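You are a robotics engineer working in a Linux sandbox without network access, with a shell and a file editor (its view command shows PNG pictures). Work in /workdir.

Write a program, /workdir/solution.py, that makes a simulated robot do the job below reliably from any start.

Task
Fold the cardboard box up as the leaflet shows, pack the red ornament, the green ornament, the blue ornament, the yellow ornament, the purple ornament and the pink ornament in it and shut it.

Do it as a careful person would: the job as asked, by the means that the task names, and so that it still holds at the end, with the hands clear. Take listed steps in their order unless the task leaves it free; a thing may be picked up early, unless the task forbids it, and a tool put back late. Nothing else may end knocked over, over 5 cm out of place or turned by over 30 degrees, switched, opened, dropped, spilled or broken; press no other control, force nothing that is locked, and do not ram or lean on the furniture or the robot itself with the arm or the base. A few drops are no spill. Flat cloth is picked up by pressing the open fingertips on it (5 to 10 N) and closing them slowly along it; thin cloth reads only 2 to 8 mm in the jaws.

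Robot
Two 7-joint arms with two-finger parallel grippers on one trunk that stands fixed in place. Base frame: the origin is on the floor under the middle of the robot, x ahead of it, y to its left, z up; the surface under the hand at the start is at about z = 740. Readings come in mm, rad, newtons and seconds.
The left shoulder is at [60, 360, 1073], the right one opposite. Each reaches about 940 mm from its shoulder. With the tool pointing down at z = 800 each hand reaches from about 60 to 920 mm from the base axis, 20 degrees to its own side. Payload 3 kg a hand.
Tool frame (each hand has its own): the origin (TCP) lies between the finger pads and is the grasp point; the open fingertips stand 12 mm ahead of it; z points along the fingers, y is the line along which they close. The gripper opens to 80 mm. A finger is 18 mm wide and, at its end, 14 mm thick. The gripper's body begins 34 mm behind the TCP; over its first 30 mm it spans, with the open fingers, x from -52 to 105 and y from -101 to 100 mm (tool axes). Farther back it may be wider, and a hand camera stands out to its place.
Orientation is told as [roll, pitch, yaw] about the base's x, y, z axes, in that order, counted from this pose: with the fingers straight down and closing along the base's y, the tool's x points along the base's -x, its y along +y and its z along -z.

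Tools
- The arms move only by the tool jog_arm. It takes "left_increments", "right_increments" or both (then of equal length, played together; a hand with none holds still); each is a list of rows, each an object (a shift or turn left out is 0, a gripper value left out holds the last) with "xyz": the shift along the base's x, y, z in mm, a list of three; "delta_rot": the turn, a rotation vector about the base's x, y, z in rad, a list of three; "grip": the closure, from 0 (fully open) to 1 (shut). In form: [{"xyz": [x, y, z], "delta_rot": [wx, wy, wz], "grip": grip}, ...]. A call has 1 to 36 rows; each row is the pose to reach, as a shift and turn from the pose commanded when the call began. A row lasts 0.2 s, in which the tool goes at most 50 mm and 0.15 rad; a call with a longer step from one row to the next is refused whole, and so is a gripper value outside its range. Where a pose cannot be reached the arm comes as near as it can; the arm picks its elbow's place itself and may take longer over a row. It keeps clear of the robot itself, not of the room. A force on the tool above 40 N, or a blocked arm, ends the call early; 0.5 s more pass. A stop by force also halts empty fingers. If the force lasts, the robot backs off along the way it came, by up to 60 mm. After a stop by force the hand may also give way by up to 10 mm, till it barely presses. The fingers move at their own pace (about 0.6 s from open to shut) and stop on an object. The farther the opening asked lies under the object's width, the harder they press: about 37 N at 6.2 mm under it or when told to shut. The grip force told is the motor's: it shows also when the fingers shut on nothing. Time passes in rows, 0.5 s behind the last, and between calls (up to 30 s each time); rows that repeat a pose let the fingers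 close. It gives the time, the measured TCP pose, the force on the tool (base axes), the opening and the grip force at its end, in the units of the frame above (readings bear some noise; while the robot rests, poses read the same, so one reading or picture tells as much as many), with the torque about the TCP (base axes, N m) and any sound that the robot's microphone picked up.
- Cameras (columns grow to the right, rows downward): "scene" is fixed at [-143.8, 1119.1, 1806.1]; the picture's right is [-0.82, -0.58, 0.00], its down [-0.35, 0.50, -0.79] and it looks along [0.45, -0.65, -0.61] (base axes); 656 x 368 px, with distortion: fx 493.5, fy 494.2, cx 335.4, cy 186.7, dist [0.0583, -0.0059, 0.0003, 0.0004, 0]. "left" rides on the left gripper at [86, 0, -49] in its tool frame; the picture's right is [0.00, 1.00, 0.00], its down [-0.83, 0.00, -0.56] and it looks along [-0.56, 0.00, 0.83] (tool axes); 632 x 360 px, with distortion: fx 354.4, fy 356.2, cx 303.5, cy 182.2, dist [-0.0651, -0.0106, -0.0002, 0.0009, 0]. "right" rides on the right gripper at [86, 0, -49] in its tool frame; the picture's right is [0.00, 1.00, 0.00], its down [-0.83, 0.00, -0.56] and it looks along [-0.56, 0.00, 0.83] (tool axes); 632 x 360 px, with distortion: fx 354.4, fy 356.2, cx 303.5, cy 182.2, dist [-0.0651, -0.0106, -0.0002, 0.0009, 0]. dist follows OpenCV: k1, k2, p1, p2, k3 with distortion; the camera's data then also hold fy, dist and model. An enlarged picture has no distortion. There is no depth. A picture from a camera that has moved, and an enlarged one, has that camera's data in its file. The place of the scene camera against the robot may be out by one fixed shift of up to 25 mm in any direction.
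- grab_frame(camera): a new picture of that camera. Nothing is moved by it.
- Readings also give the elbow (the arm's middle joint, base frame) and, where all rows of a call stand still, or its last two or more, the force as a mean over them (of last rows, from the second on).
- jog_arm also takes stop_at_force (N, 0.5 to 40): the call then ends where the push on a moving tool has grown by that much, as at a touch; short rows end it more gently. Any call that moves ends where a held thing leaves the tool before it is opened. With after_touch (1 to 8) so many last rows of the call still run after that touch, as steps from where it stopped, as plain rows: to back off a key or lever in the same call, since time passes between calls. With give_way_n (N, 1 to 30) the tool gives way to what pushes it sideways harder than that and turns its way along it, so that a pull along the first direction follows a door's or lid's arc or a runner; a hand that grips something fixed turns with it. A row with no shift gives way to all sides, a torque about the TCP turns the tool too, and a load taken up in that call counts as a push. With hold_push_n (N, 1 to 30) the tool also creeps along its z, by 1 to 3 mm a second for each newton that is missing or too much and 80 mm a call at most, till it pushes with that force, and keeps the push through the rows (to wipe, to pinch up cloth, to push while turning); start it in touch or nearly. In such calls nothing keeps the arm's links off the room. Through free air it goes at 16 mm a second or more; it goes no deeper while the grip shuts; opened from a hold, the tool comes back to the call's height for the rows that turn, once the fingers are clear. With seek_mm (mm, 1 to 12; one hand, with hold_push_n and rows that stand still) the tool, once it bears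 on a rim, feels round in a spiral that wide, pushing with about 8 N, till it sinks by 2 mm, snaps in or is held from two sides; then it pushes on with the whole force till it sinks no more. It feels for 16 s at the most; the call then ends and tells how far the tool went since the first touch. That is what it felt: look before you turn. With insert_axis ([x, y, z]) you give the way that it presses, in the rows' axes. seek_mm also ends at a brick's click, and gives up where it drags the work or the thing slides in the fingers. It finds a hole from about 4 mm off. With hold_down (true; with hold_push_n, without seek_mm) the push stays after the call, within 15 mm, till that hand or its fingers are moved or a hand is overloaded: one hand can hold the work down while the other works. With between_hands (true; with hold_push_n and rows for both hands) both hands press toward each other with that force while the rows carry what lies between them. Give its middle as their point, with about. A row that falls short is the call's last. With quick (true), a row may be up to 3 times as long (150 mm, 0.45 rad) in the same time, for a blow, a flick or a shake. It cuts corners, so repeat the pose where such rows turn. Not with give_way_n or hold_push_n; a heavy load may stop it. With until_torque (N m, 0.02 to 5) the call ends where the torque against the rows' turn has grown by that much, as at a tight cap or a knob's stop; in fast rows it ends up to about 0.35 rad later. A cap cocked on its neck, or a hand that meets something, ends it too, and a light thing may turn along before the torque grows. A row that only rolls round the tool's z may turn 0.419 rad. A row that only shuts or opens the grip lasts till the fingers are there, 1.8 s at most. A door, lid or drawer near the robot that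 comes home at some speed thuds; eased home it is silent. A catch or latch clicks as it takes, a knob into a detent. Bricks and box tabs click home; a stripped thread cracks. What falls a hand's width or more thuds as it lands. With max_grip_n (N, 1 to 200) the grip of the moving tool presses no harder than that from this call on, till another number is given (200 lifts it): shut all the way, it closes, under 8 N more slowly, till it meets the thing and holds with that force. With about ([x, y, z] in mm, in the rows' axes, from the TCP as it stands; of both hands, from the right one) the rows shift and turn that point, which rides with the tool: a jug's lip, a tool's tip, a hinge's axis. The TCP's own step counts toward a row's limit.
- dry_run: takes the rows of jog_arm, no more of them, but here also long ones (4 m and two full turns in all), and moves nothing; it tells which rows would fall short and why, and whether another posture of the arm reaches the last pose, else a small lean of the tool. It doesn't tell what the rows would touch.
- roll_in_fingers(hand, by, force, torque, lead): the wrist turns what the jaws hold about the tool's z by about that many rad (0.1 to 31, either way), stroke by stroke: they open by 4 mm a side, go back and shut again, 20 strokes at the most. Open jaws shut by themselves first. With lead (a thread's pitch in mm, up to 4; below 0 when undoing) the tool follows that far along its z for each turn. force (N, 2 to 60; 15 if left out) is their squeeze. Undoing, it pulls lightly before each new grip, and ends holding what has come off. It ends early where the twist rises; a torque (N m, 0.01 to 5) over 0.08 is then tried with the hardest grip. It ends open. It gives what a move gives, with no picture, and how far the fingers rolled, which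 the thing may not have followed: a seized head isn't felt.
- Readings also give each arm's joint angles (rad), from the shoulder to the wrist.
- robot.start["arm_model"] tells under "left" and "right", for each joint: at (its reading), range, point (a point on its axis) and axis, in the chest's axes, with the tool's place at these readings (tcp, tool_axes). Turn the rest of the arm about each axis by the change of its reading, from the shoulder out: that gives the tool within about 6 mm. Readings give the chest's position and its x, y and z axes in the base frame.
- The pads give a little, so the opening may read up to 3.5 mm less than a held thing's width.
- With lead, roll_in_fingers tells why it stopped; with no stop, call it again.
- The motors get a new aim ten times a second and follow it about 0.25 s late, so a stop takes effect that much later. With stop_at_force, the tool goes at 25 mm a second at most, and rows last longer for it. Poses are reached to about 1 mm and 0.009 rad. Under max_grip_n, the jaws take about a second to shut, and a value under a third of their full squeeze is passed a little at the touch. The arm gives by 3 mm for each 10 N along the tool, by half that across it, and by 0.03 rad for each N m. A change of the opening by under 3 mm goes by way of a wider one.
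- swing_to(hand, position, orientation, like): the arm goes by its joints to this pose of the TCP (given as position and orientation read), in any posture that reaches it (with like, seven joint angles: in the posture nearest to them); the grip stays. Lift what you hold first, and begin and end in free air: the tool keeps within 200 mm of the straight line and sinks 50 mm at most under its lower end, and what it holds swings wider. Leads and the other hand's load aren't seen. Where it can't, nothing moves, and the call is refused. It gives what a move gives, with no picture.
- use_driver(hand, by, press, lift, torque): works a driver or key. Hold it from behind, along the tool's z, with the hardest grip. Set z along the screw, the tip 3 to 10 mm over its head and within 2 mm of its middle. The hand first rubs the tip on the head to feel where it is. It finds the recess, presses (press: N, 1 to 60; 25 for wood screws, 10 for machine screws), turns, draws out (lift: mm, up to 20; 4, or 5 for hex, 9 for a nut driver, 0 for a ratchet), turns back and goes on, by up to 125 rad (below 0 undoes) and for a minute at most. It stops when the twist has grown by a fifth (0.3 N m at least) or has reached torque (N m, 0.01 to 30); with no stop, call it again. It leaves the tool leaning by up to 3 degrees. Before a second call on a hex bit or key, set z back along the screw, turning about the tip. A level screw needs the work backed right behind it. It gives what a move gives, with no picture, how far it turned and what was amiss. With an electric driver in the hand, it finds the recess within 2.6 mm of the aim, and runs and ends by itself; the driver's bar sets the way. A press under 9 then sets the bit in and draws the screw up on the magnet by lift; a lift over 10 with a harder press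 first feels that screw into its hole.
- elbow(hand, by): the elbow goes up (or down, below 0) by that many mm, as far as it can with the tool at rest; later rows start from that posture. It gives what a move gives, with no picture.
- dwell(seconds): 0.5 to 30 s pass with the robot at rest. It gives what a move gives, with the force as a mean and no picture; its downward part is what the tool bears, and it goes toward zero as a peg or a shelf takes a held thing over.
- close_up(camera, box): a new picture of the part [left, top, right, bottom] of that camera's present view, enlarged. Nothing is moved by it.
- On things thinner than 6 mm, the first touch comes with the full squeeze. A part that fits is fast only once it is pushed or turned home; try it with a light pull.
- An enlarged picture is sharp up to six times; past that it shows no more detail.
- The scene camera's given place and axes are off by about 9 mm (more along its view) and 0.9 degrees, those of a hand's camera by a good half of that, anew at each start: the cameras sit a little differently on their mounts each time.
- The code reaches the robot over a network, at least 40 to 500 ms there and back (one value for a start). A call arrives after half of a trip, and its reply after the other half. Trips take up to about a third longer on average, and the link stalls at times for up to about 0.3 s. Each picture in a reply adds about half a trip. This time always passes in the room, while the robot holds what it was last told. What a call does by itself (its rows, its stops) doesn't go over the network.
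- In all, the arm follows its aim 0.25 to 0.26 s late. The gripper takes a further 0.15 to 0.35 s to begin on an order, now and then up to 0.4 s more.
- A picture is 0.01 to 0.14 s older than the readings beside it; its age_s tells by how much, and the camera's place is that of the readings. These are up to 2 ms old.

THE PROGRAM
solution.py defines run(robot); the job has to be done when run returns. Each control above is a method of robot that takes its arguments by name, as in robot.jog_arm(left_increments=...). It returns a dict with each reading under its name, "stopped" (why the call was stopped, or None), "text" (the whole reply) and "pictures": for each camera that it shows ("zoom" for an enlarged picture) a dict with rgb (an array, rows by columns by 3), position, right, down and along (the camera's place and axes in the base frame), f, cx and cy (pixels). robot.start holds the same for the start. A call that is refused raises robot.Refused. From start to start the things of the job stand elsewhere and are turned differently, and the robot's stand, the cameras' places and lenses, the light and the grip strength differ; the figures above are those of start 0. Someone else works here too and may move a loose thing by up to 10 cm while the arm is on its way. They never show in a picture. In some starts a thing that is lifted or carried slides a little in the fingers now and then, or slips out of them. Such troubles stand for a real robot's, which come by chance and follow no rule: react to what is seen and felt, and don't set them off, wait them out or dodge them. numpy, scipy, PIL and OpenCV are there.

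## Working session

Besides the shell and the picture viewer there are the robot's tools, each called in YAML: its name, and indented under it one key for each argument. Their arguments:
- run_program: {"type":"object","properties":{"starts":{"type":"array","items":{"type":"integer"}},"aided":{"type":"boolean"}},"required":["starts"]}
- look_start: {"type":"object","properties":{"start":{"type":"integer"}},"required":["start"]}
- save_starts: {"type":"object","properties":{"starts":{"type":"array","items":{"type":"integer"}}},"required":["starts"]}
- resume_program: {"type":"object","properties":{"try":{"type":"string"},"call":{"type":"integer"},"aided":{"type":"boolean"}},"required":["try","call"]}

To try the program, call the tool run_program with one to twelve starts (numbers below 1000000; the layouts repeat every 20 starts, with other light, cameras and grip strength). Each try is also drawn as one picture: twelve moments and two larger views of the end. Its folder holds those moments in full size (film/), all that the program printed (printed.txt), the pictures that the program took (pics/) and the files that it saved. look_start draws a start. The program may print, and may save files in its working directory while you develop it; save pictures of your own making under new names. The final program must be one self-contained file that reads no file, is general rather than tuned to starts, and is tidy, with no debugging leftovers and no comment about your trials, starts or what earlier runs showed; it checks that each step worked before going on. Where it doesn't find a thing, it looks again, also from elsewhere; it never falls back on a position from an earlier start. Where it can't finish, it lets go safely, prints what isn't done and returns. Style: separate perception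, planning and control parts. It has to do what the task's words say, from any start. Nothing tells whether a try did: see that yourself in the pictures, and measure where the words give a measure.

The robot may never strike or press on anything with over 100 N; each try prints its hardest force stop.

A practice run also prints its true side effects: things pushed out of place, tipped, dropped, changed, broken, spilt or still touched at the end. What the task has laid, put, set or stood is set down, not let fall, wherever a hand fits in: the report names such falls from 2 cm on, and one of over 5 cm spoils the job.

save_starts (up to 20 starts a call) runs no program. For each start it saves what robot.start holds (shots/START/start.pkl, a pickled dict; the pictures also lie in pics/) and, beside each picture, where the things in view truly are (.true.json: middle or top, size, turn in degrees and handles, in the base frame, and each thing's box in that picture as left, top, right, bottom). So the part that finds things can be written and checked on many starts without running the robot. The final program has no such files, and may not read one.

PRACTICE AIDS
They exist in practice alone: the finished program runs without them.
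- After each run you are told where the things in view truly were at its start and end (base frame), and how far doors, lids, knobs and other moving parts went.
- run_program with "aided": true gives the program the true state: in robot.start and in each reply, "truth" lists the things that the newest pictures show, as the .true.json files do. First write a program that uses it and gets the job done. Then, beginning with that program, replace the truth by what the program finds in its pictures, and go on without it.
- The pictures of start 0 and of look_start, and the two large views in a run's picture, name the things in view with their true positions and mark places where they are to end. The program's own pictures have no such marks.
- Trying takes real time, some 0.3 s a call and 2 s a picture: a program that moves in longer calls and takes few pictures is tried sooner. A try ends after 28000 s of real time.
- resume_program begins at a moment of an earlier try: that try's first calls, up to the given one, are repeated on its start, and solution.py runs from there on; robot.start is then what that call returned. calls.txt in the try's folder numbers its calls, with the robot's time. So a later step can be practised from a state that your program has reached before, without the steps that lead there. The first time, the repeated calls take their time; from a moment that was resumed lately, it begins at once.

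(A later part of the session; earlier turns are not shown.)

View /workdir/runs/103_start15/film.png

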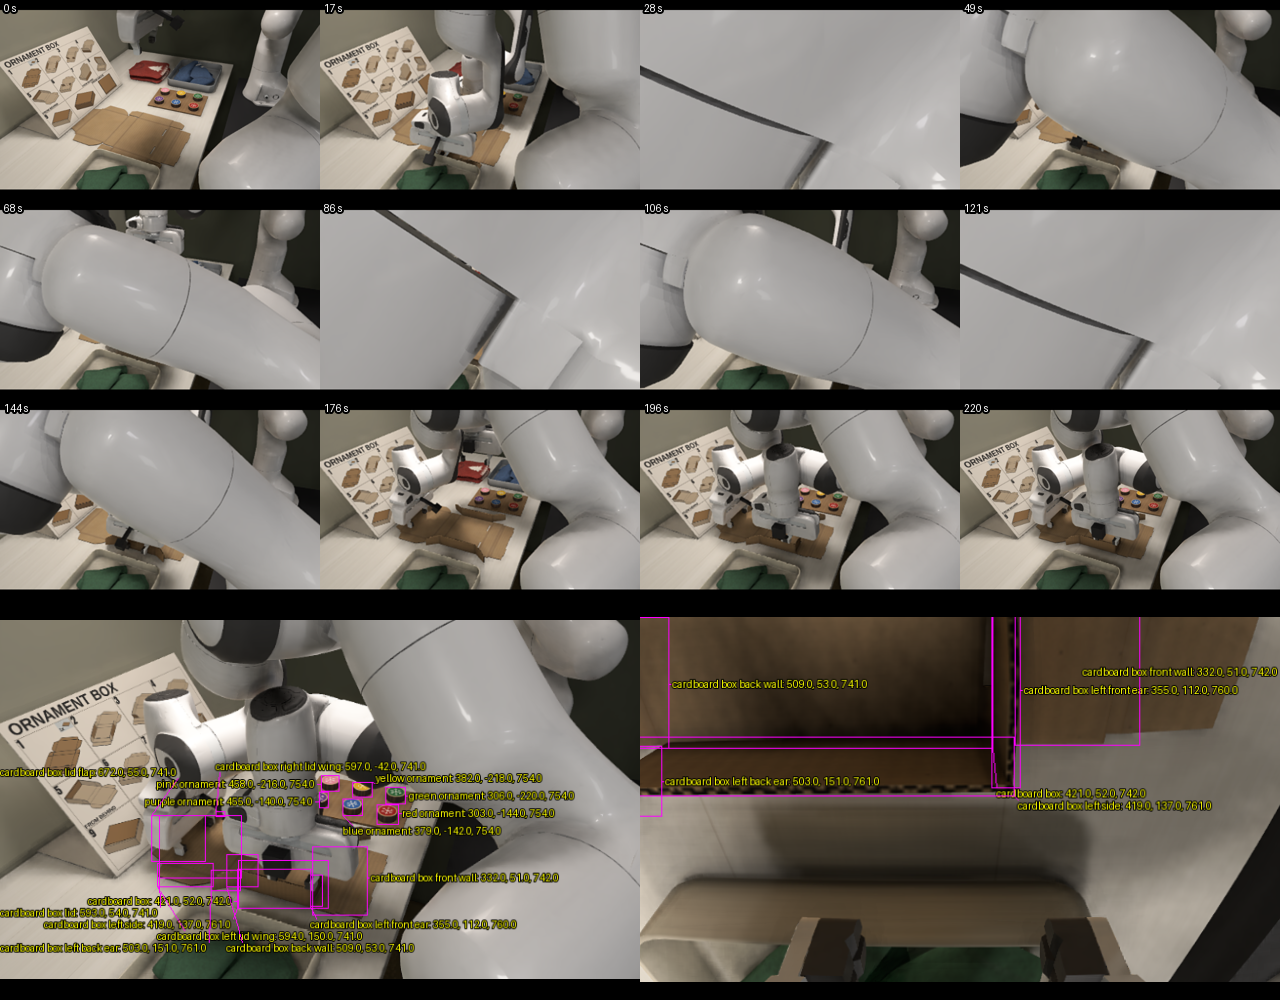

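```bash
cd /workdir && ls && wc -l src/*.py && cat src/50_bench.py
```

```text
__pycache__
dev
m.png
m2.png
mk
mk2
ortho.py
pics
runs
shots
sol_079.py
sol_final1.py
sol_tidy1.py
sol_tidy2.py
sol_tidy3.py
solution.py
src
src_bak_0750
src_bak_1215
src_bak_1335
src_bak_1425
src_bak_1610
src_bak_1715
src_bak_1750
start0
   114 src/00_head.py
   190 src/10_model.py
   244 src/20_perception.py
    45 src/22_room.py
   165 src/24_ornaments.py
   566 src/30_planning.py
    98 src/40_arms.py
   176 src/50_bench.py
   512 src/60_job.py
  2110 total


# ======================================================================================
# Control: hands and eyes at the box
# ======================================================================================

ELBOW_UP, ELBOW_OUT = (0, 0, 0, 2.3, 0, 0.8, -1.5), (1.7, -1, -1.4, 2.5, -1, 1.3, -0.6)
POSTURE = {'left': ELBOW_OUT, 'right': ELBOW_UP}
WORKPLACE = 500.0, 140.0                        # x and y of the table's part that both hands can work on
CLEAR_HEIGHT = 100.0                            # above this the fingers pass over the box


class Bench:
    """Moves the hands along paths in the box frame, holds the box and keeps track of it by sight."""

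    def __init__(self, robot):
        self.arms = Arms(robot)
        self.cameras = {hand: Camera() for hand in HANDS}
        self.box = Box(Frame(*WORKPLACE, 0))    # till the blank is found, this is only a frame to move the hands in
        self.holder, self.grasp = None, None
        self.doubted = None                     # the place of the box that a check from near by has called in question
        self.room = None                        # the x of the table's near and far end, and the y of the free lane

    # ---- Moving

    def move(self, paths, rest=1, frame=None, **options):
        """Plays paths that are laid out for the left hand; a shorter one waits at its end."""
        count = max(len(path) for path in paths.values())
        frame = frame or self.box.frame
        return self.arms.move({hand: frame.path(mirrored(hand, path + path[-1:] * (count - len(path))))
                               for hand, path in paths.items()}, rest=rest, **options)

    def slide(self, poses, goal, **options):
        """Moves hands that keep their places on the box, so that it goes to the goal."""
        frames = slide_frames(self.box.frame, goal)
        paths = {hand: [frame.path(mirrored(hand, [pose]))[0] for frame in frames] for hand, pose in poses.items()}
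        self.arms.move(paths, rest=1, **options)

    def swing(self, hand, pose, posture):
        self.arms.swing(hand, self.box.frame.path(mirrored(hand, [pose]))[0], posture)

    def local(self, hand, pose):
        """A pose of the base frame as the paths tell it."""
        frame = self.box.frame
        return mirrored(hand, [Pose(frame.to_local(pose.position), frame.axes.T @ pose.axes, pose.opening)])[0]

    def aim(self, hand):
        return self.local(hand, self.arms.aim[hand])

    def pose(self, hand):
        return self.local(hand, self.arms.pose(hand))

    def force(self, hand):
        return self.arms.force(hand) @ self.box.frame.axes * (1, SIDE[hand], 1)

    def stand_by(self, *hands, pose=None):
        """Lifts the hands clear and brings them, in their usual posture, to where they see the box."""
        pose = pose or watch_pose()
        paths = {}
        for hand in hands:
            u, v, w = self.aim(hand).position
            back = [low_pass_pose()] if v < -30 and u < 0 else []
            paths[hand] = [shifted(self.aim(hand), w=max(CLEAR_HEIGHT - w, 0)), *back, pose]
        try:
            self.move(paths, rest=0)
        except OutOfReach:
            if any(self.pose(hand).position[2] < CLEAR_HEIGHT - 10 for hand in hands):
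                raise
        for hand in hands:
            self.swing(hand, pose, POSTURE[hand])

    # ---- Looking

    def view(self, hand):
        solids = np.concatenate([hand_solids(self.arms.pose(other), other != hand) for other in HANDS])
        return View(self.arms.picture(hand), self.cameras[hand], solids)

    def watching(self):
        return lid_watch_pose() if self.box.folds['back wall'] > 20 else watch_pose()

    def look(self, hands, expected=None):
        """Finds the box anew, if need be from higher up, and measures the folds that are expected to have changed."""
        expected = expected or {}
        for next_try in (watch_pose(0, 125, 380), None):
            box, found = track_box([self.view(hand) for hand in hands], self.box, expected, bool(self.holder))
            if found > FOUND:
                self.box = self.box.placed(box.frame).folded({fold: box.folds[fold] for fold in expected})
                return
            if next_try:
                self.stand_by(*hands, pose=next_try)
        raise Mishap('the box is not in sight')

    def check_place(self, hands):
        """Makes sure that the box is still where it was, and returns the frame in which it is seen now."""
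        box, found = fit_box([self.view(hand) for hand in hands], self.box)
        if found > FOUND and box.frame.near(self.box.frame, 5, 2):
            return box.frame
        doubted, self.doubted = self.doubted, None
        if doubted and doubted.near(self.box.frame, 3, 1.5):        # a better look has borne the place out since
            return self.box.frame
        self.doubted = self.box.frame
        raise Mishap('the box is not where it was')

    def hover(self, paths):
        """Brings the hands over the box and checks its place before they go down."""
        self.move(paths)
        self.check_place(HANDS)

    # ---- Holding

    def working_frame(self):
        near, far, y = self.room
        return Frame(working_x(near, far, self.box), y, 0)

    def hold(self, hand, grasp):
        """Holds the box with that hand in that grasp, the other hand standing by."""
        if (self.holder, self.grasp) == (hand, grasp):
            return
        if self.holder:
            last = self.holder
            self.release()
            self.stand_by(last, pose=self.watching())
            self.look(HANDS)
        if GRASPS[grasp].opening == OPEN:
            self.press(hand, grasp)
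        else:
            self.pinch(hand, grasp)

    def press(self, hand, grasp):
        """Holds the blank down."""
        pose = GRASPS[grasp]
        if grasp == 'lid':                      # the other arm has to reach in under this one
            self.swing(hand, watch_pose(120), ELBOW_UP)
        self.hover({hand: [shifted(pose, w=60)]})
        self.move({hand: [shifted(pose, w=w) for w in (35, 20, 10, 6)]}, rest=0)
        if not self.move({hand: [shifted(pose, w=-6)]}, step=1.5, rest=0, stop_at_force=4):
            raise Mishap('the holding hand did not meet the card')
        self.holder, self.grasp = hand, grasp
        self.move({hand: [self.aim(hand)]}, rest=4, hold_push_n=24, hold_down=True, insert_axis=[0, 0, -1])

    def pinch(self, hand, grasp):
        """Takes the box by its double front wall and slides it to where there is most room."""
        pose, goal = GRASPS[grasp], self.working_frame()
        self.hover({hand: [shifted(pose, w=68, opening=30)]})
        self.move({hand: [shifted(pose, w=23, opening=30)]}, rest=0)
        self.move({hand: [shifted(pose, opening=30)]}, step=12)
        self.holder, self.grasp = hand, grasp
        self.move({hand: [pose]})
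        if not 4 < self.pose(hand).opening < 13:
            raise Mishap('the fingers missed the front wall')
        if not self.box.frame.near(goal, 15, 5):
            self.slide({hand: pose}, goal)
            self.box = self.box.placed(goal)
            self.stand_by(OTHER[hand], pose=self.watching())
            self.look([OTHER[hand]])

    def leave_in_place(self, folds=()):
        """Lets the box stand free where there is most room, and measures those folds."""
        self.release()
        self.stand_by(*HANDS, pose=lid_watch_pose())
        self.look(HANDS, {fold: self.box.folds[fold] for fold in folds})
        if not self.box.frame.near(self.working_frame(), 25, 8):
            self.pinch('left', 'corner')
            self.release()
            self.stand_by('left', pose=lid_watch_pose())
            self.look(HANDS)

    def release(self):
        """The holding hand lets go and rises clear."""
        hand, self.holder = self.holder, None
        if hand:
            pose = self.aim(hand)
            if GRASPS[self.grasp].opening == SHUT:
                pose = pose._replace(opening=30)
                self.move({hand: [pose]})
            self.move({hand: [shifted(pose, w=75)]}, rest=0)
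```

```bash
cd /workdir && cat src/40_arms.py
```

```text
# ======================================================================================
# Control: the arms
# ======================================================================================

ROW_LENGTH, ROW_TURN, ROWS_A_CALL = 45.0, 0.14, 36


class Arms:
    """Plays paths of hand poses, given in the base frame, and keeps the latest readings."""

    def __init__(self, robot):
        self.robot, self.reading = robot, robot.start
        self.aim = {hand: self.pose(hand) for hand in HANDS}
        self.halted = {}                        # the openings at which stops have left the jaws
        self.heard = ''

    def pose(self, hand):
        axes = Rotation.from_euler('xyz', self.reading[hand + '_orientation']).as_matrix() @ TOOL_DOWN
        return Pose(vec(*self.reading[hand + '_position']), axes, self.reading[hand + '_opening'])

    def force(self, hand):
        return vec(*self.reading[hand + '_wrist_force'])

    def picture(self, camera):
        return self.robot.grab_frame(camera=camera)['pictures'][camera]

    def move(self, paths, step=ROW_LENGTH, rest=0, **options):
        """Moves the hands together through equally long paths.  True if a touch ended the move."""
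        rows = self._rows(paths, step)
        rows += rows[-1:] * rest
        while rows:
            call = rows[:ROWS_A_CALL]
            increments = {hand + '_increments': [self._increment(hand, row[hand]) for row in call] for hand in paths}
            self._note(self.robot.jog_arm(**increments, **options))
            stopped, text = self.reading['stopped'], self.reading['text']
            if not stopped and 'out of reach' not in text:
                self.aim.update(call[-1])
                rows = rows[len(call):]
                continue
            if 'as much as was asked' in text:
                for hand in paths:
                    self._stopped_on_way(hand, call[-1][hand])
                return True
            for hand in paths:
                self.aim[hand] = self.pose(hand)._replace(opening=call[0][hand].opening)
                self.halted[hand] = self.pose(hand).opening
            if not stopped:
                raise OutOfReach('a place is out of reach')
            if 'held thing' not in text:
                raise Mishap('the arm was stopped: %s' % stopped)
            rows = self._rows({hand: [row[hand] for row in rows[self._last_row() - 1:]] for hand in paths}, step)
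        return False

    def swing(self, hand, pose, posture):
        """Goes to the pose by the joints, into the posture nearest to the given one."""
        orientation = Rotation.from_matrix(pose.axes @ TOOL_DOWN.T).as_euler('xyz')
        try:
            self._note(self.robot.swing_to(hand=hand, position=pose.position.tolist(),
                                           orientation=orientation.tolist(), like=list(posture)))
        except self.robot.Refused:
            raise OutOfReach('the %s arm finds no way to its place' % hand)
        if self.reading['stopped']:
            self.aim[hand] = self.pose(hand)
            raise Mishap('the arm was stopped: %s' % self.reading['stopped'])
        self.aim[hand] = pose._replace(opening=self.aim[hand].opening)

    def _rows(self, paths, step):
        rows, last = [], {hand: self.aim[hand] for hand in paths}
        for poses in zip(*paths.values()):
            goal = dict(zip(paths, poses))
            count = math.ceil(max(max(np.linalg.norm(goal[hand].position - last[hand].position) / step,
                                      np.linalg.norm(rotation_between(last[hand], goal[hand])) / ROW_TURN, 1)
                                  for hand in paths))
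            rows += [{hand: blend(last[hand], goal[hand], (k + 1) / count) for hand in paths} for k in range(count)]
            last = goal
        return rows

    def _increment(self, hand, pose):
        row = {'xyz': (pose.position - self.aim[hand].position).tolist(),
               'delta_rot': rotation_between(self.aim[hand], pose).tolist()}
        if abs(pose.opening - self.halted.get(hand, math.inf)) > 3:     # a smaller change would first open them wide
            self.halted.pop(hand, None)
            row['grip'] = float(np.clip(1 - pose.opening / OPEN, 0, 1))
        return row

    def _stopped_on_way(self, hand, goal):
        aim = self.aim[hand]
        way = goal.position - aim.position
        self.aim[hand] = blend(aim, goal, (self.pose(hand).position - aim.position) @ way / max(way @ way, 1e-9))

    def _last_row(self):
        return int(self.reading['text'].split('stopped in row ')[1].split()[0])

    def _note(self, reading):
        self.reading = reading
        self.heard += ' '.join(line for line in reading['text'].split('\n') if line.startswith('heard'))
```

```bash
cd /workdir && cat src/60_job.py
```

```text
# ======================================================================================
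# Control: the job, step by step
# ======================================================================================

SIDES = tuple(hand + ' side' for hand in HANDS)
EARS = {hand: (hand + ' front ear', hand + ' back ear') for hand in HANDS}
WINGS = tuple(hand + ' wing' for hand in HANDS)
LID_FOLDS = ('back wall', 'lid', *WINGS)
LIFTED = 17                                     # from this angle on a side can be pushed from beneath
CURLED = {'front wall': 50, 'wall top': 57, 'inner wall': 33}       # how the front strip springs back unless latched
LATCHED = {'front wall': 90, 'wall top': 81, 'inner wall': 99}
GRIPPED_FOLDS = (('right', 'right wing'), ('left', 'left wing'), ('left', 'flap'))     # and the hand that grips each


class Folding(Bench):
    """The steps that fold the box up.  Each checks its outcome and raises Mishap if it is to be tried again."""

    def need(self, fold, low, high=360):
        if not low <= self.box.folds[fold] <= high:
            raise Mishap('the %s stands at %.0f degrees' % (fold, self.box.folds[fold]))

    def find_blank(self):
        """Finds the blank roughly from high up.  Returns it and the view."""
        for back, aside in ((285, 0), (200, -100), (200, 100)):
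            middle = Frame(*WORKPLACE, 0).moved(v=aside)
            self.move({'left': [survey_pose((-back, 0, 460), 310 - back)]}, frame=middle)
            view = self.view('left')
            box = search_box([view], Box(middle), 240, 44)
            box, found = fit_box([view], box, cameras=[self.cameras['left']], reaches=(14, 10, 7, 4))
            if found > WELL_FOUND:
                return box, view
        raise Mishap('the blank is not in sight')

    def survey(self):
        """Finds the blank, learns how the cameras sit and measures the free room round the blank."""
        box, *views = self.find_blank()
        for pose in (survey_pose((-110, 165, 400), 50), watch_pose()):
            self.move({hand: [pose] for hand in HANDS}, frame=Frame(*box.frame.origin[:2], 0))
            views += [self.view(hand) for hand in HANDS]
        self.box, found = fit_box(views, box, cameras=list(self.cameras.values()))
        if found < WELL_FOUND or min(fit_box([view], self.box)[1] for view in views) < FOUND:
            raise Mishap('the blank is not where it was')
        near, far = free_length(views, self.box)
        right, left = free_width(views[1:3], self.box, working_x(near, far, self.box))
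        self.room = near, far, lane_middle(self.box.frame.origin[1], right, left)

    def square_up(self):
        """Slides the flat blank to where both hands have room round it."""
        start, goal = self.box.frame, self.working_frame()
        if start.near(goal, 7, 4):
            return
        self.hover({hand: [shifted(drag_pose(), w=90)] for hand in HANDS})
        self.move({hand: descent(drag_pose()) for hand in HANDS})
        beyond = goal.moved(angle=0.12 * (goal.angle - start.angle))        # the card lags in a turn
        self.slide(dict.fromkeys(HANDS, drag_pose()), beyond, step=1.5)
        self.box = self.box.placed(goal)
        self.stand_by(*HANDS)
        self.look(HANDS)
        if not self.box.frame.near(goal, 7, 4):
            raise Mishap('the blank did not come along')

    def lift_side(self, hand):
        """Bends that side up far enough for a fingertip to get under its edge."""
        side = hand + ' side'
        if self.box.folds[side] >= LIFTED:
            return
        self.hold(OTHER[hand], 'middle')
        come, lift, leave = side_lift_paths(max(self.box.folds[side], 0))
        self.move({hand: come})
        self.move({hand: lift}, hold_push_n=20, insert_axis=(-SIDE[hand] * self.box.frame.axes[:, 1]).tolist())
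        self.move({hand: leave}, rest=0)
        self.release()
        self.stand_by(*HANDS)
        self.look(HANDS, {side: 27})
        self.need(side, LIFTED)

    def crease_side(self, hand):
        """Folds that side far over, with a firm but limited push, so that it springs back upright."""
        other = OTHER[hand]
        up, stop = side_raise_path(self.box.folds[hand + ' side']), side_stop(self.box.folds[other + ' side'])
        come = {hand: side_approach(up[0]), other: side_approach(stop)}
        self.hover({side: path[:1] for side, path in come.items()})
        self.move(come)
        self.move({hand: up, other: [stop]})
        angle, held = 128.0, 0
        for _ in range(14):
            angle = min(angle + np.clip((32 - np.linalg.norm(self.force(hand))) / 2, -2, 8), 167)
            self.move({hand: [side_push(angle)], other: [stop]}, step=1.5, rest=3)
            held += angle > 164
            if held == 3:
                break
        self.move(dict(zip((hand, other), side_leave_paths(stop))), rest=0)
        self.stand_by(*HANDS)
        self.look(HANDS, {hand + ' side': 88, other + ' side': self.box.folds[other + ' side'],
                          **dict.fromkeys(EARS[hand], -20)})
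        self.need(hand + ' side', 85)

    def crease_sides(self):
        """The higher side goes first: a finger holds the better on the other's edge, the lower that is."""
        for hand in sorted(HANDS, key=lambda hand: -self.box.folds[hand + ' side']):
            if self.box.folds[hand + ' side'] < 85:
                self.crease_side(hand)

    def fold_ear(self, side, end):
        """Folds the front (end -1) or back (end 1) ear of that side in."""
        ear = '%s %s ear' % (side, 'front' if end < 0 else 'back')
        hand, grasp, laid_out = side, 'base' if end < 0 else 'corner', list
        if ear == 'left front ear' and self.box.frame.origin[0] < LEFT_REACHES_EAR:
            hand, grasp, laid_out = 'right', 'lid', across
        self.hold(OTHER[hand], grasp)
        if hand != side:
            self.move({hand: [low_pass_pose()]}, rest=0)
        over, back = ear_paths(end)
        self.move({hand: laid_out(over)}, rest=22)
        self.move({hand: laid_out(back)}, rest=0)
        if end < 0:
            push, leave = side_nudge_paths()
            self.move({hand: laid_out(push)}, rest=6)
            self.move({hand: laid_out(leave)}, rest=0)
        self.stand_by(hand)
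        self.look([hand], {ear: 92, side + ' side': 88})
        self.need(ear, 80)

    def lift_front(self):
        hand = 'right'
        self.hold('left', 'base')
        start = strip_pose(-157, -1, -3, outside=True)
        self.move({hand: [shifted(start, w=130), shifted(start, w=70)] + descent(start)})
        self.move({hand: [strip_pose(-147.5, -0.8, -3, outside=True)]}, step=3)
        radius = 78.5
        for low, high in ((0, 8), (8, 18), (18, 30), (30, 43), (43, 56)):
            self.move({hand: [strip_edge(a, radius) for a in np.linspace(low, high, 4)[1:]]}, rest=2)
            radius += np.clip((self.force(hand) @ heading(180 - high) - 4.8) * 0.45, -2, 2)
        self.move({hand: strip_leave_path()}, rest=0)
        self.stand_by(hand, pose=watch_pose(-70))
        self.look([hand], {'front wall': 20})
        self.need('front wall', 10)

    def roll_front(self):
        folds = self.box.folds
        self.hold('left', 'base')
        curled = folds['wall top'] + folds['inner wall'] > 50
        self.move({'right': curled_roll_path(folds['front wall']) if curled else wall_roll_path()})
        self.box = self.box.folded(CURLED)
        self.release()
        self.move({'left': [watch_pose(60, 160, 150)]}, rest=0)
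        self.arms.heard = ''
        self.clamp_inner_wall()
        self.press_tabs_home()
        self.stand_by(*HANDS)
        self.box = self.box.folded(LATCHED)
        self.look(HANDS)

    def clamp_inner_wall(self):
        """Shuts the jaws on both walls, which brings the tabs over their slots."""
        self.move({'right': inner_wall_path()}, rest=0)
        for w in (12.5, 10, 8, 8, 7):
            for path in latch_paths(w):
                self.move({'right': path}, step=4, rest=2)
            if self.pose('right').opening < 13:
                self.move({'right': [latch_pose(w=w, pitch=-3), latch_pose(w=w)]}, rest=2)
                return
        raise Mishap('the tabs are stuck on the floor')

    def press_tabs_home(self):
        """The jaws slide down and take the inner wall along; if need be, the other hand presses on its top."""
        def latched():
            return self.arms.heard.count('click') >= 2

        self.move({'right': [self.aim('right')]}, rest=3, max_grip_n=6)
        self.move({'right': [latch_pose(w=5)]}, step=2)
        for grip, push in ((6, 15), (14, 25), (4, 28)):
            if not latched():
                self.move({'right': [self.aim('right')]}, rest=3, max_grip_n=grip)
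                self.move({'left': [wall_top_press(w) for w in (70, 54, 50)]})
                self.move({'left': [wall_top_press(30)]}, step=1.5, stop_at_force=push)
                self.move({'left': [wall_top_press(60)]}, rest=0)
        self.move({'right': [latch_pose(-46, 6, 0, 40)]}, max_grip_n=200)
        if not latched():
            raise Mishap('the tabs did not click home')

    def raise_back(self):
        self.hold('left', 'wall')
        tipping, lowering, up, down = back_wall_paths()
        self.move(dict(zip(HANDS, tipping)))
        self.move(dict(zip(HANDS, lowering)))
        self.move({'right': up}, rest=20)
        self.move({'right': down}, rest=0)
        self.stand_by('right', pose=lid_watch_pose())
        self.look(['right'], {'back wall': 44, 'lid': 3})
        self.need('back wall', 33)

    def bend_by_grip(self, hand, fold):
        self.hold(OTHER[hand], 'corner')
        plan = flap_paths if fold == 'flap' else wing_paths
        grip, bend, leave = plan(self.box.folds['back wall'], self.box.folds['lid'])
        self.move({hand: grip}, rest=3)
        if not 1.2 < self.pose(hand).opening < 6:
            raise Mishap('the fingers missed the %s' % fold)
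        self.move({hand: bend}, rest=3)
        self.move({hand: leave}, rest=0)
        self.stand_by(hand, pose=lid_watch_pose())
        self.look([hand], {fold: 52, 'back wall': 44, 'lid': 1})
        self.need(fold, 38)


class Packing(Folding):
    """The steps that put the ornaments in, with the right hand while the left one watches."""

    def __init__(self, robot):
        super().__init__(robot)
        self.loose, self.packed = {}, {}        # the ornaments by colour: in the base frame; in the box frame
        self.handled = set()                    # the colours of those that may no longer lie face up

    def reach(self, path, **options):
        return self.move({'right': mirrored('right', path)}, **options)

    def here(self):
        return mirrored('right', [self.aim('right')])[0]

    # ---- Keeping track of the ornaments

    def ornaments(self):
        """All whose places are known, in the box frame."""
        return {**{colour: ornament.to_local(self.box.frame) for colour, ornament in self.loose.items()}, **self.packed}

    def others(self, colour):
        return [ornament for other, ornament in self.ornaments().items() if other != colour]

    def forget(self, colour):
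        self.loose.pop(colour, None)
        self.packed.pop(colour, None)

    def note(self, colour, ornament):
        self.forget(colour)
        if in_box(ornament.to_local(self.box.frame)):
            self.packed[colour] = ornament.to_local(self.box.frame)
        else:
            self.loose[colour] = ornament

    def note_faces(self, view):
        """Notes the ornaments that lie face up in the view, and returns their colours."""
        seen = find_ornaments(view, {colour: ornament.top() for colour, ornament in self.ornaments().items()})
        for colour, ornament in seen.items():
            self.note(colour, ornament)
        return list(seen)

    def inspect(self, colour, view):
        """If the view hints at the ornament, looks at it from three sides and notes how it lies."""
        def others():
            return [other.to_base(frame) for other in self.others(colour)]

        frame, (near, far, _) = self.box.frame, self.room
        places = frame.to_base(FALL_PLACES)
        spot = spot_stray(view, colour, others(), places[(near < places[:, 0]) & (places[:, 0] < far)])
        if spot is None:
            return
        views = []
        for pose in inspection_poses(frame.to_local(spot)):
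            self.reach([pose])
            views.append(self.view('right'))
            self.note_faces(views[-1])
        ornament, found = fit_stray(views, colour, others(), self.box, spot)
        if found > 0.1 and not (colour in self.ornaments() and ornament.axis[2] > cos(12)):
            self.note(colour, ornament)

    def find(self, colour):
        for u, v in SEARCH_PLACES:
            if colour not in self.ornaments():
                with suppress(OutOfReach):
                    self.stand_by('right', pose=watch_pose(u, v, 200))
                    view = self.view('right')
                    self.note_faces(view)
                    if colour in self.handled:
                        self.inspect(colour, view)
        if colour not in self.ornaments():
            self.handled.add(colour)
            raise Mishap('the %s ornament is not in sight' % colour)
        return self.ornaments()[colour]

    # ---- Handling them

    def carrying(self):
        return abs(self.pose('right').opening - 2 * ORNAMENT_RADIUS) < 6

    def pick(self, colour, grip):
        """Grips the ornament about so, and returns the pose in which it did."""
        ornament = self.ornaments()[colour]
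        self.reach(approach_path(self.here(), grip))
        self.forget(colour)
        if ornament.face_up():
            self.note_faces(self.view('right'))
            seen = self.ornaments().get(colour)
            if seen is None or np.linalg.norm((seen.middle - ornament.middle)[:2]) > 15:
                raise Mishap('the %s ornament is not where it was' % colour)
            self.forget(colour)
            grip = shifted(grip, *(seen.middle - ornament.middle))
        self.handled.add(colour)
        by_the_box = abs(ornament.middle[1]) < GATE
        if not by_the_box:
            self.reach([shifted(grip, w=w) for w in (40, 30)])
        if self.reach([grip], step=4, stop_at_force=6) and self.reach([grip], step=2, stop_at_force=4):
            if by_the_box:
                self.draw_free(ornament)
            raise Mishap('the fingers met something beside the %s ornament' % colour)
        grip = grip._replace(opening=SHUT)
        self.reach([grip], max_grip_n=20)
        if not self.carrying():
            raise Mishap('the fingers missed the %s ornament' % colour)
        return grip

    def draw_free(self, ornament):
        """Drags an ornament that lies too near a wall for the jaws."""
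        top, way = drawing_move(ornament)
        self.reach([at_height(self.here(), CARRY_HEIGHT + 20), at_height(top, CARRY_HEIGHT + 20)], rest=4)
        if self.reach([shifted(top, w=10), shifted(top, w=-6)], step=3, stop_at_force=3):
            pressing = shifted(self.here(), w=-1.5)
            self.reach([pressing, shifted(pressing, *way)], step=4)
        self.reach([at_height(self.here(), CARRY_HEIGHT + 20)])

    def set_down(self, pose):
        """Lowers the ornament till it bears on something, and lets go there if that is low enough."""
        def height():
            return self.pose('right').position[2] - pose.position[2]

        for _ in range(2):
            if height() > 3 and self.carrying():
                path = [shifted(pose, w=w, opening=SHUT) for w in (height() - 1, 14, 6, 3, 1.8, 0.6, -0.6, -1.8, -3)
                        if w < height()]
                self.reach(path, step=5, stop_at_force=4)
        if not self.carrying():
            raise Mishap('the ornament slipped out of the fingers')
        if height() > 12:
            raise Mishap('something is in the way, %.0f mm above the ornament\'s place' % height())
        free = self.here()._replace(opening=max(pose.opening, PUT_OPENING))
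        self.reach([free])
        self.reach([shifted(free, w=12), at_height(free, CARRY_HEIGHT + 6)])

    def lay_flat(self, colour, grip):
        """Lays a tilted ornament down beside the box."""
        ornament, grip = self.ornaments()[colour], self.pick(colour, grip)
        pose = lay_down_pose(self.box, grip, ornament, self.others(colour))
        *way, above = carry_path(grip, pose._replace(axes=upright(YAWS[0])), CARRY_HEIGHT + 10)
        self.reach([*way, above, above._replace(axes=pose.axes)])
        self.set_down(pose)

    def put_in(self, colour, grip):
        """Carries the ornament to a free place in the box.  If it cannot be set down there, it is put back."""
        face_down = self.ornaments()[colour].axis[2] < 0
        grip = self.pick(colour, grip)
        try:
            slot, place = put_pose(self.box, list(self.packed.values()))
            self.reach(carry_path(grip, slot))
            self.box = self.box.placed(self.check_place(HANDS))
            self.set_down(slot)
        except Trouble:
            if self.carrying() and self.here().opening == SHUT:
                self.reach(carry_path(self.here(), grip))
                self.set_down(grip)
            raise
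        if face_down:
            self.packed[colour] = Ornament(place, -W)
        self.note_faces(self.view('right'))

    def pack(self, colour):
        if self.holder or not self.box.frame.near(self.working_frame(), 25, 8):
            self.leave_in_place()
        self.stand_by('left', pose=watch_pose(20, 180, 300))
        for _ in range(5):
            ornament = self.find(colour)
            if well_packed(ornament):
                return
            grip = pick_pose(self.box, ornament, self.others(colour))
            if grip is None:
                self.forget(colour)
                self.handled.add(colour)
                self.reach(approach_path(self.here(), drawing_move(ornament)[0]))
                self.draw_free(ornament)
                self.stand_by('right', pose=lid_watch_pose())
                self.look(HANDS)
            elif ornament.tilt() > FLAT:
                self.lay_flat(colour, grip)
            else:
                self.put_in(colour, grip)
        raise Mishap('the %s ornament does not come to lie well in the box' % colour)

    def check_packing(self):
        """Looks into the box, and packs again what is no longer in its place."""
        self.stand_by('right', pose=watch_pose(0, 30, 200))
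        self.look(HANDS)
        view = self.view('right')
        seen = self.note_faces(view)
        for colour, ornament in self.ornaments().items():
            if colour not in seen and not any(other.covers(ornament) for other in self.others(colour)):
                if ornament.face_up():
                    self.forget(colour)
                else:
                    self.inspect(colour, view)
        for colour in COLOURS:
            if colour not in self.packed or not well_packed(self.packed[colour]):
                self.pack(colour)


class Job(Packing):
    """The steps that shut the box, and the order of all steps."""

    def put_wings_in(self):
        self.leave_in_place(LID_FOLDS)
        for hand, fold in GRIPPED_FOLDS:
            if self.box.folds[fold] < 35:
                self.bend_by_grip(hand, fold)
                return self.put_wings_in()
        come, over = lid_raise_paths(self.box.folds['back wall'], self.box.folds['lid'])
        self.hover({hand: path[:1] for hand, path in zip(HANDS, come)})
        self.move(dict(zip(HANDS, come)))
        self.move({'left': over})
        self.move({'right': stop_to_wing_path()})
        squeeze, lower, leave = (dict(zip(HANDS, paths)) for paths in wings_in_paths())
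        self.move(squeeze)
        if self.move(lower, stop_at_force=15):
            raise Mishap('a wing did not go in')
        self.move(leave)
        self.stand_by(*HANDS)
        self.box = self.box.placed(self.box.frame.moved(u=5))
        self.look(HANDS, dict(zip(LID_FOLDS, (90, 73, 88, 88))))
        self.need('lid', 62)
        for wing in WINGS:
            self.need(wing, 82)

    def tuck_flap(self):
        come, tuck = flap_tuck_paths(self.box.folds['lid'])
        self.hover({hand: path[:1] for hand, path in zip(HANDS, come)})
        self.move(dict(zip(HANDS, come)))
        self.move({'right': tuck})
        self.move({'left': back_stop_leave_path()}, rest=0)
        self.stand_by(*HANDS)
        self.look(HANDS, {'lid': 80, 'flap': 96})
        self.need('lid', 77)
        self.need('flap', 78)

    def shut_lid(self):
        press, leave = lid_shut_paths()
        self.hover({'right': [shifted(press[0], w=50)]})
        self.move({'right': press}, rest=10)
        self.move({'right': leave}, rest=0)
        self.stand_by(*HANDS)
        self.box = self.box.folded({'flap': 90})
        self.look(HANDS, {'lid': 90})
        self.need('lid', 85)

    def steps(self):
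        """What each step does, the step, and the folds that may have changed if it goes wrong."""
        return [('find the blank', self.survey, None),
                ('square the blank up', self.square_up, ()),
                *[('lift the %s side' % hand, partial(self.lift_side, hand), SIDES) for hand in HANDS],
                ('fold the sides up', self.crease_sides, SIDES + EARS['left'] + EARS['right']),
                *[('fold the %s in' % EARS[hand][0], partial(self.fold_ear, hand, -1), EARS[hand][:1])
                  for hand in HANDS],
                ('lift the front wall', self.lift_front, ('front wall',)),
                ('roll the front wall over', self.roll_front, ('front wall', 'wall top')),
                *[('fold the %s in' % EARS[hand][1], partial(self.fold_ear, hand, 1), EARS[hand][1:])
                  for hand in HANDS],
                ('raise the back wall', self.raise_back, ('back wall', 'lid')),
                *[('fold the ' + fold, partial(self.bend_by_grip, hand, fold), ('back wall', 'lid', fold))
                  for hand, fold in GRIPPED_FOLDS],
                *[('pack the %s ornament' % colour, partial(self.pack, colour), ()) for colour in COLOURS],
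                ('check the packing', self.check_packing, ()),
                ('put the wings in', self.put_wings_in, LID_FOLDS),
                ('tuck the flap in', self.tuck_flap, ('lid', 'flap')),
                ('shut the lid', self.shut_lid, ('lid',))]

    def let_go(self):
        """Opens the jaws a little where they are, and draws both hands back."""
        for hand in HANDS:
            pose = self.aim(hand)._replace(opening=min(self.pose(hand).opening + 8, OPEN))
            if hand != self.holder and pose.position[2] < 220:
                with suppress(Mishap):
                    self.move({hand: [pose]}, max_grip_n=200)
                    self.move({hand: [shifted(pose, *-40 * pose.axes[:, 2])]}, rest=0)
        if self.holder:
            self.stand_by(OTHER[self.holder], pose=self.watching())
        self.release()
        self.stand_by(*HANDS, pose=self.watching())

    def attempt(self, step, folds, tries=6):
        self.doubted = None
        for tried in range(1, tries + 1):
            try:
                if tried > 1 and folds is not None:
                    self.let_go()
                    self.look(HANDS, {fold: self.box.folds[fold] for fold in folds})
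                return step()
            except Mishap as mishap:
                print('Try %d: %s.' % (tried, mishap))
        raise Trouble('it went wrong %d times' % tries)


def run(robot):
    job = Job(robot)
    steps = job.steps()
    for done, (task, step, folds) in enumerate(steps):
        try:
            job.attempt(step, folds)
        except Exception as trouble:            # whatever it was, the hands have to let go
            print('Could not %s: %s.' % (task, trouble))
            print('Not done: %s.' % ', '.join(task for task, *_ in steps[done:]))
            with suppress(Trouble, robot.Refused):
                job.let_go()
            return
    print('The box is folded, packed and shut.')
```

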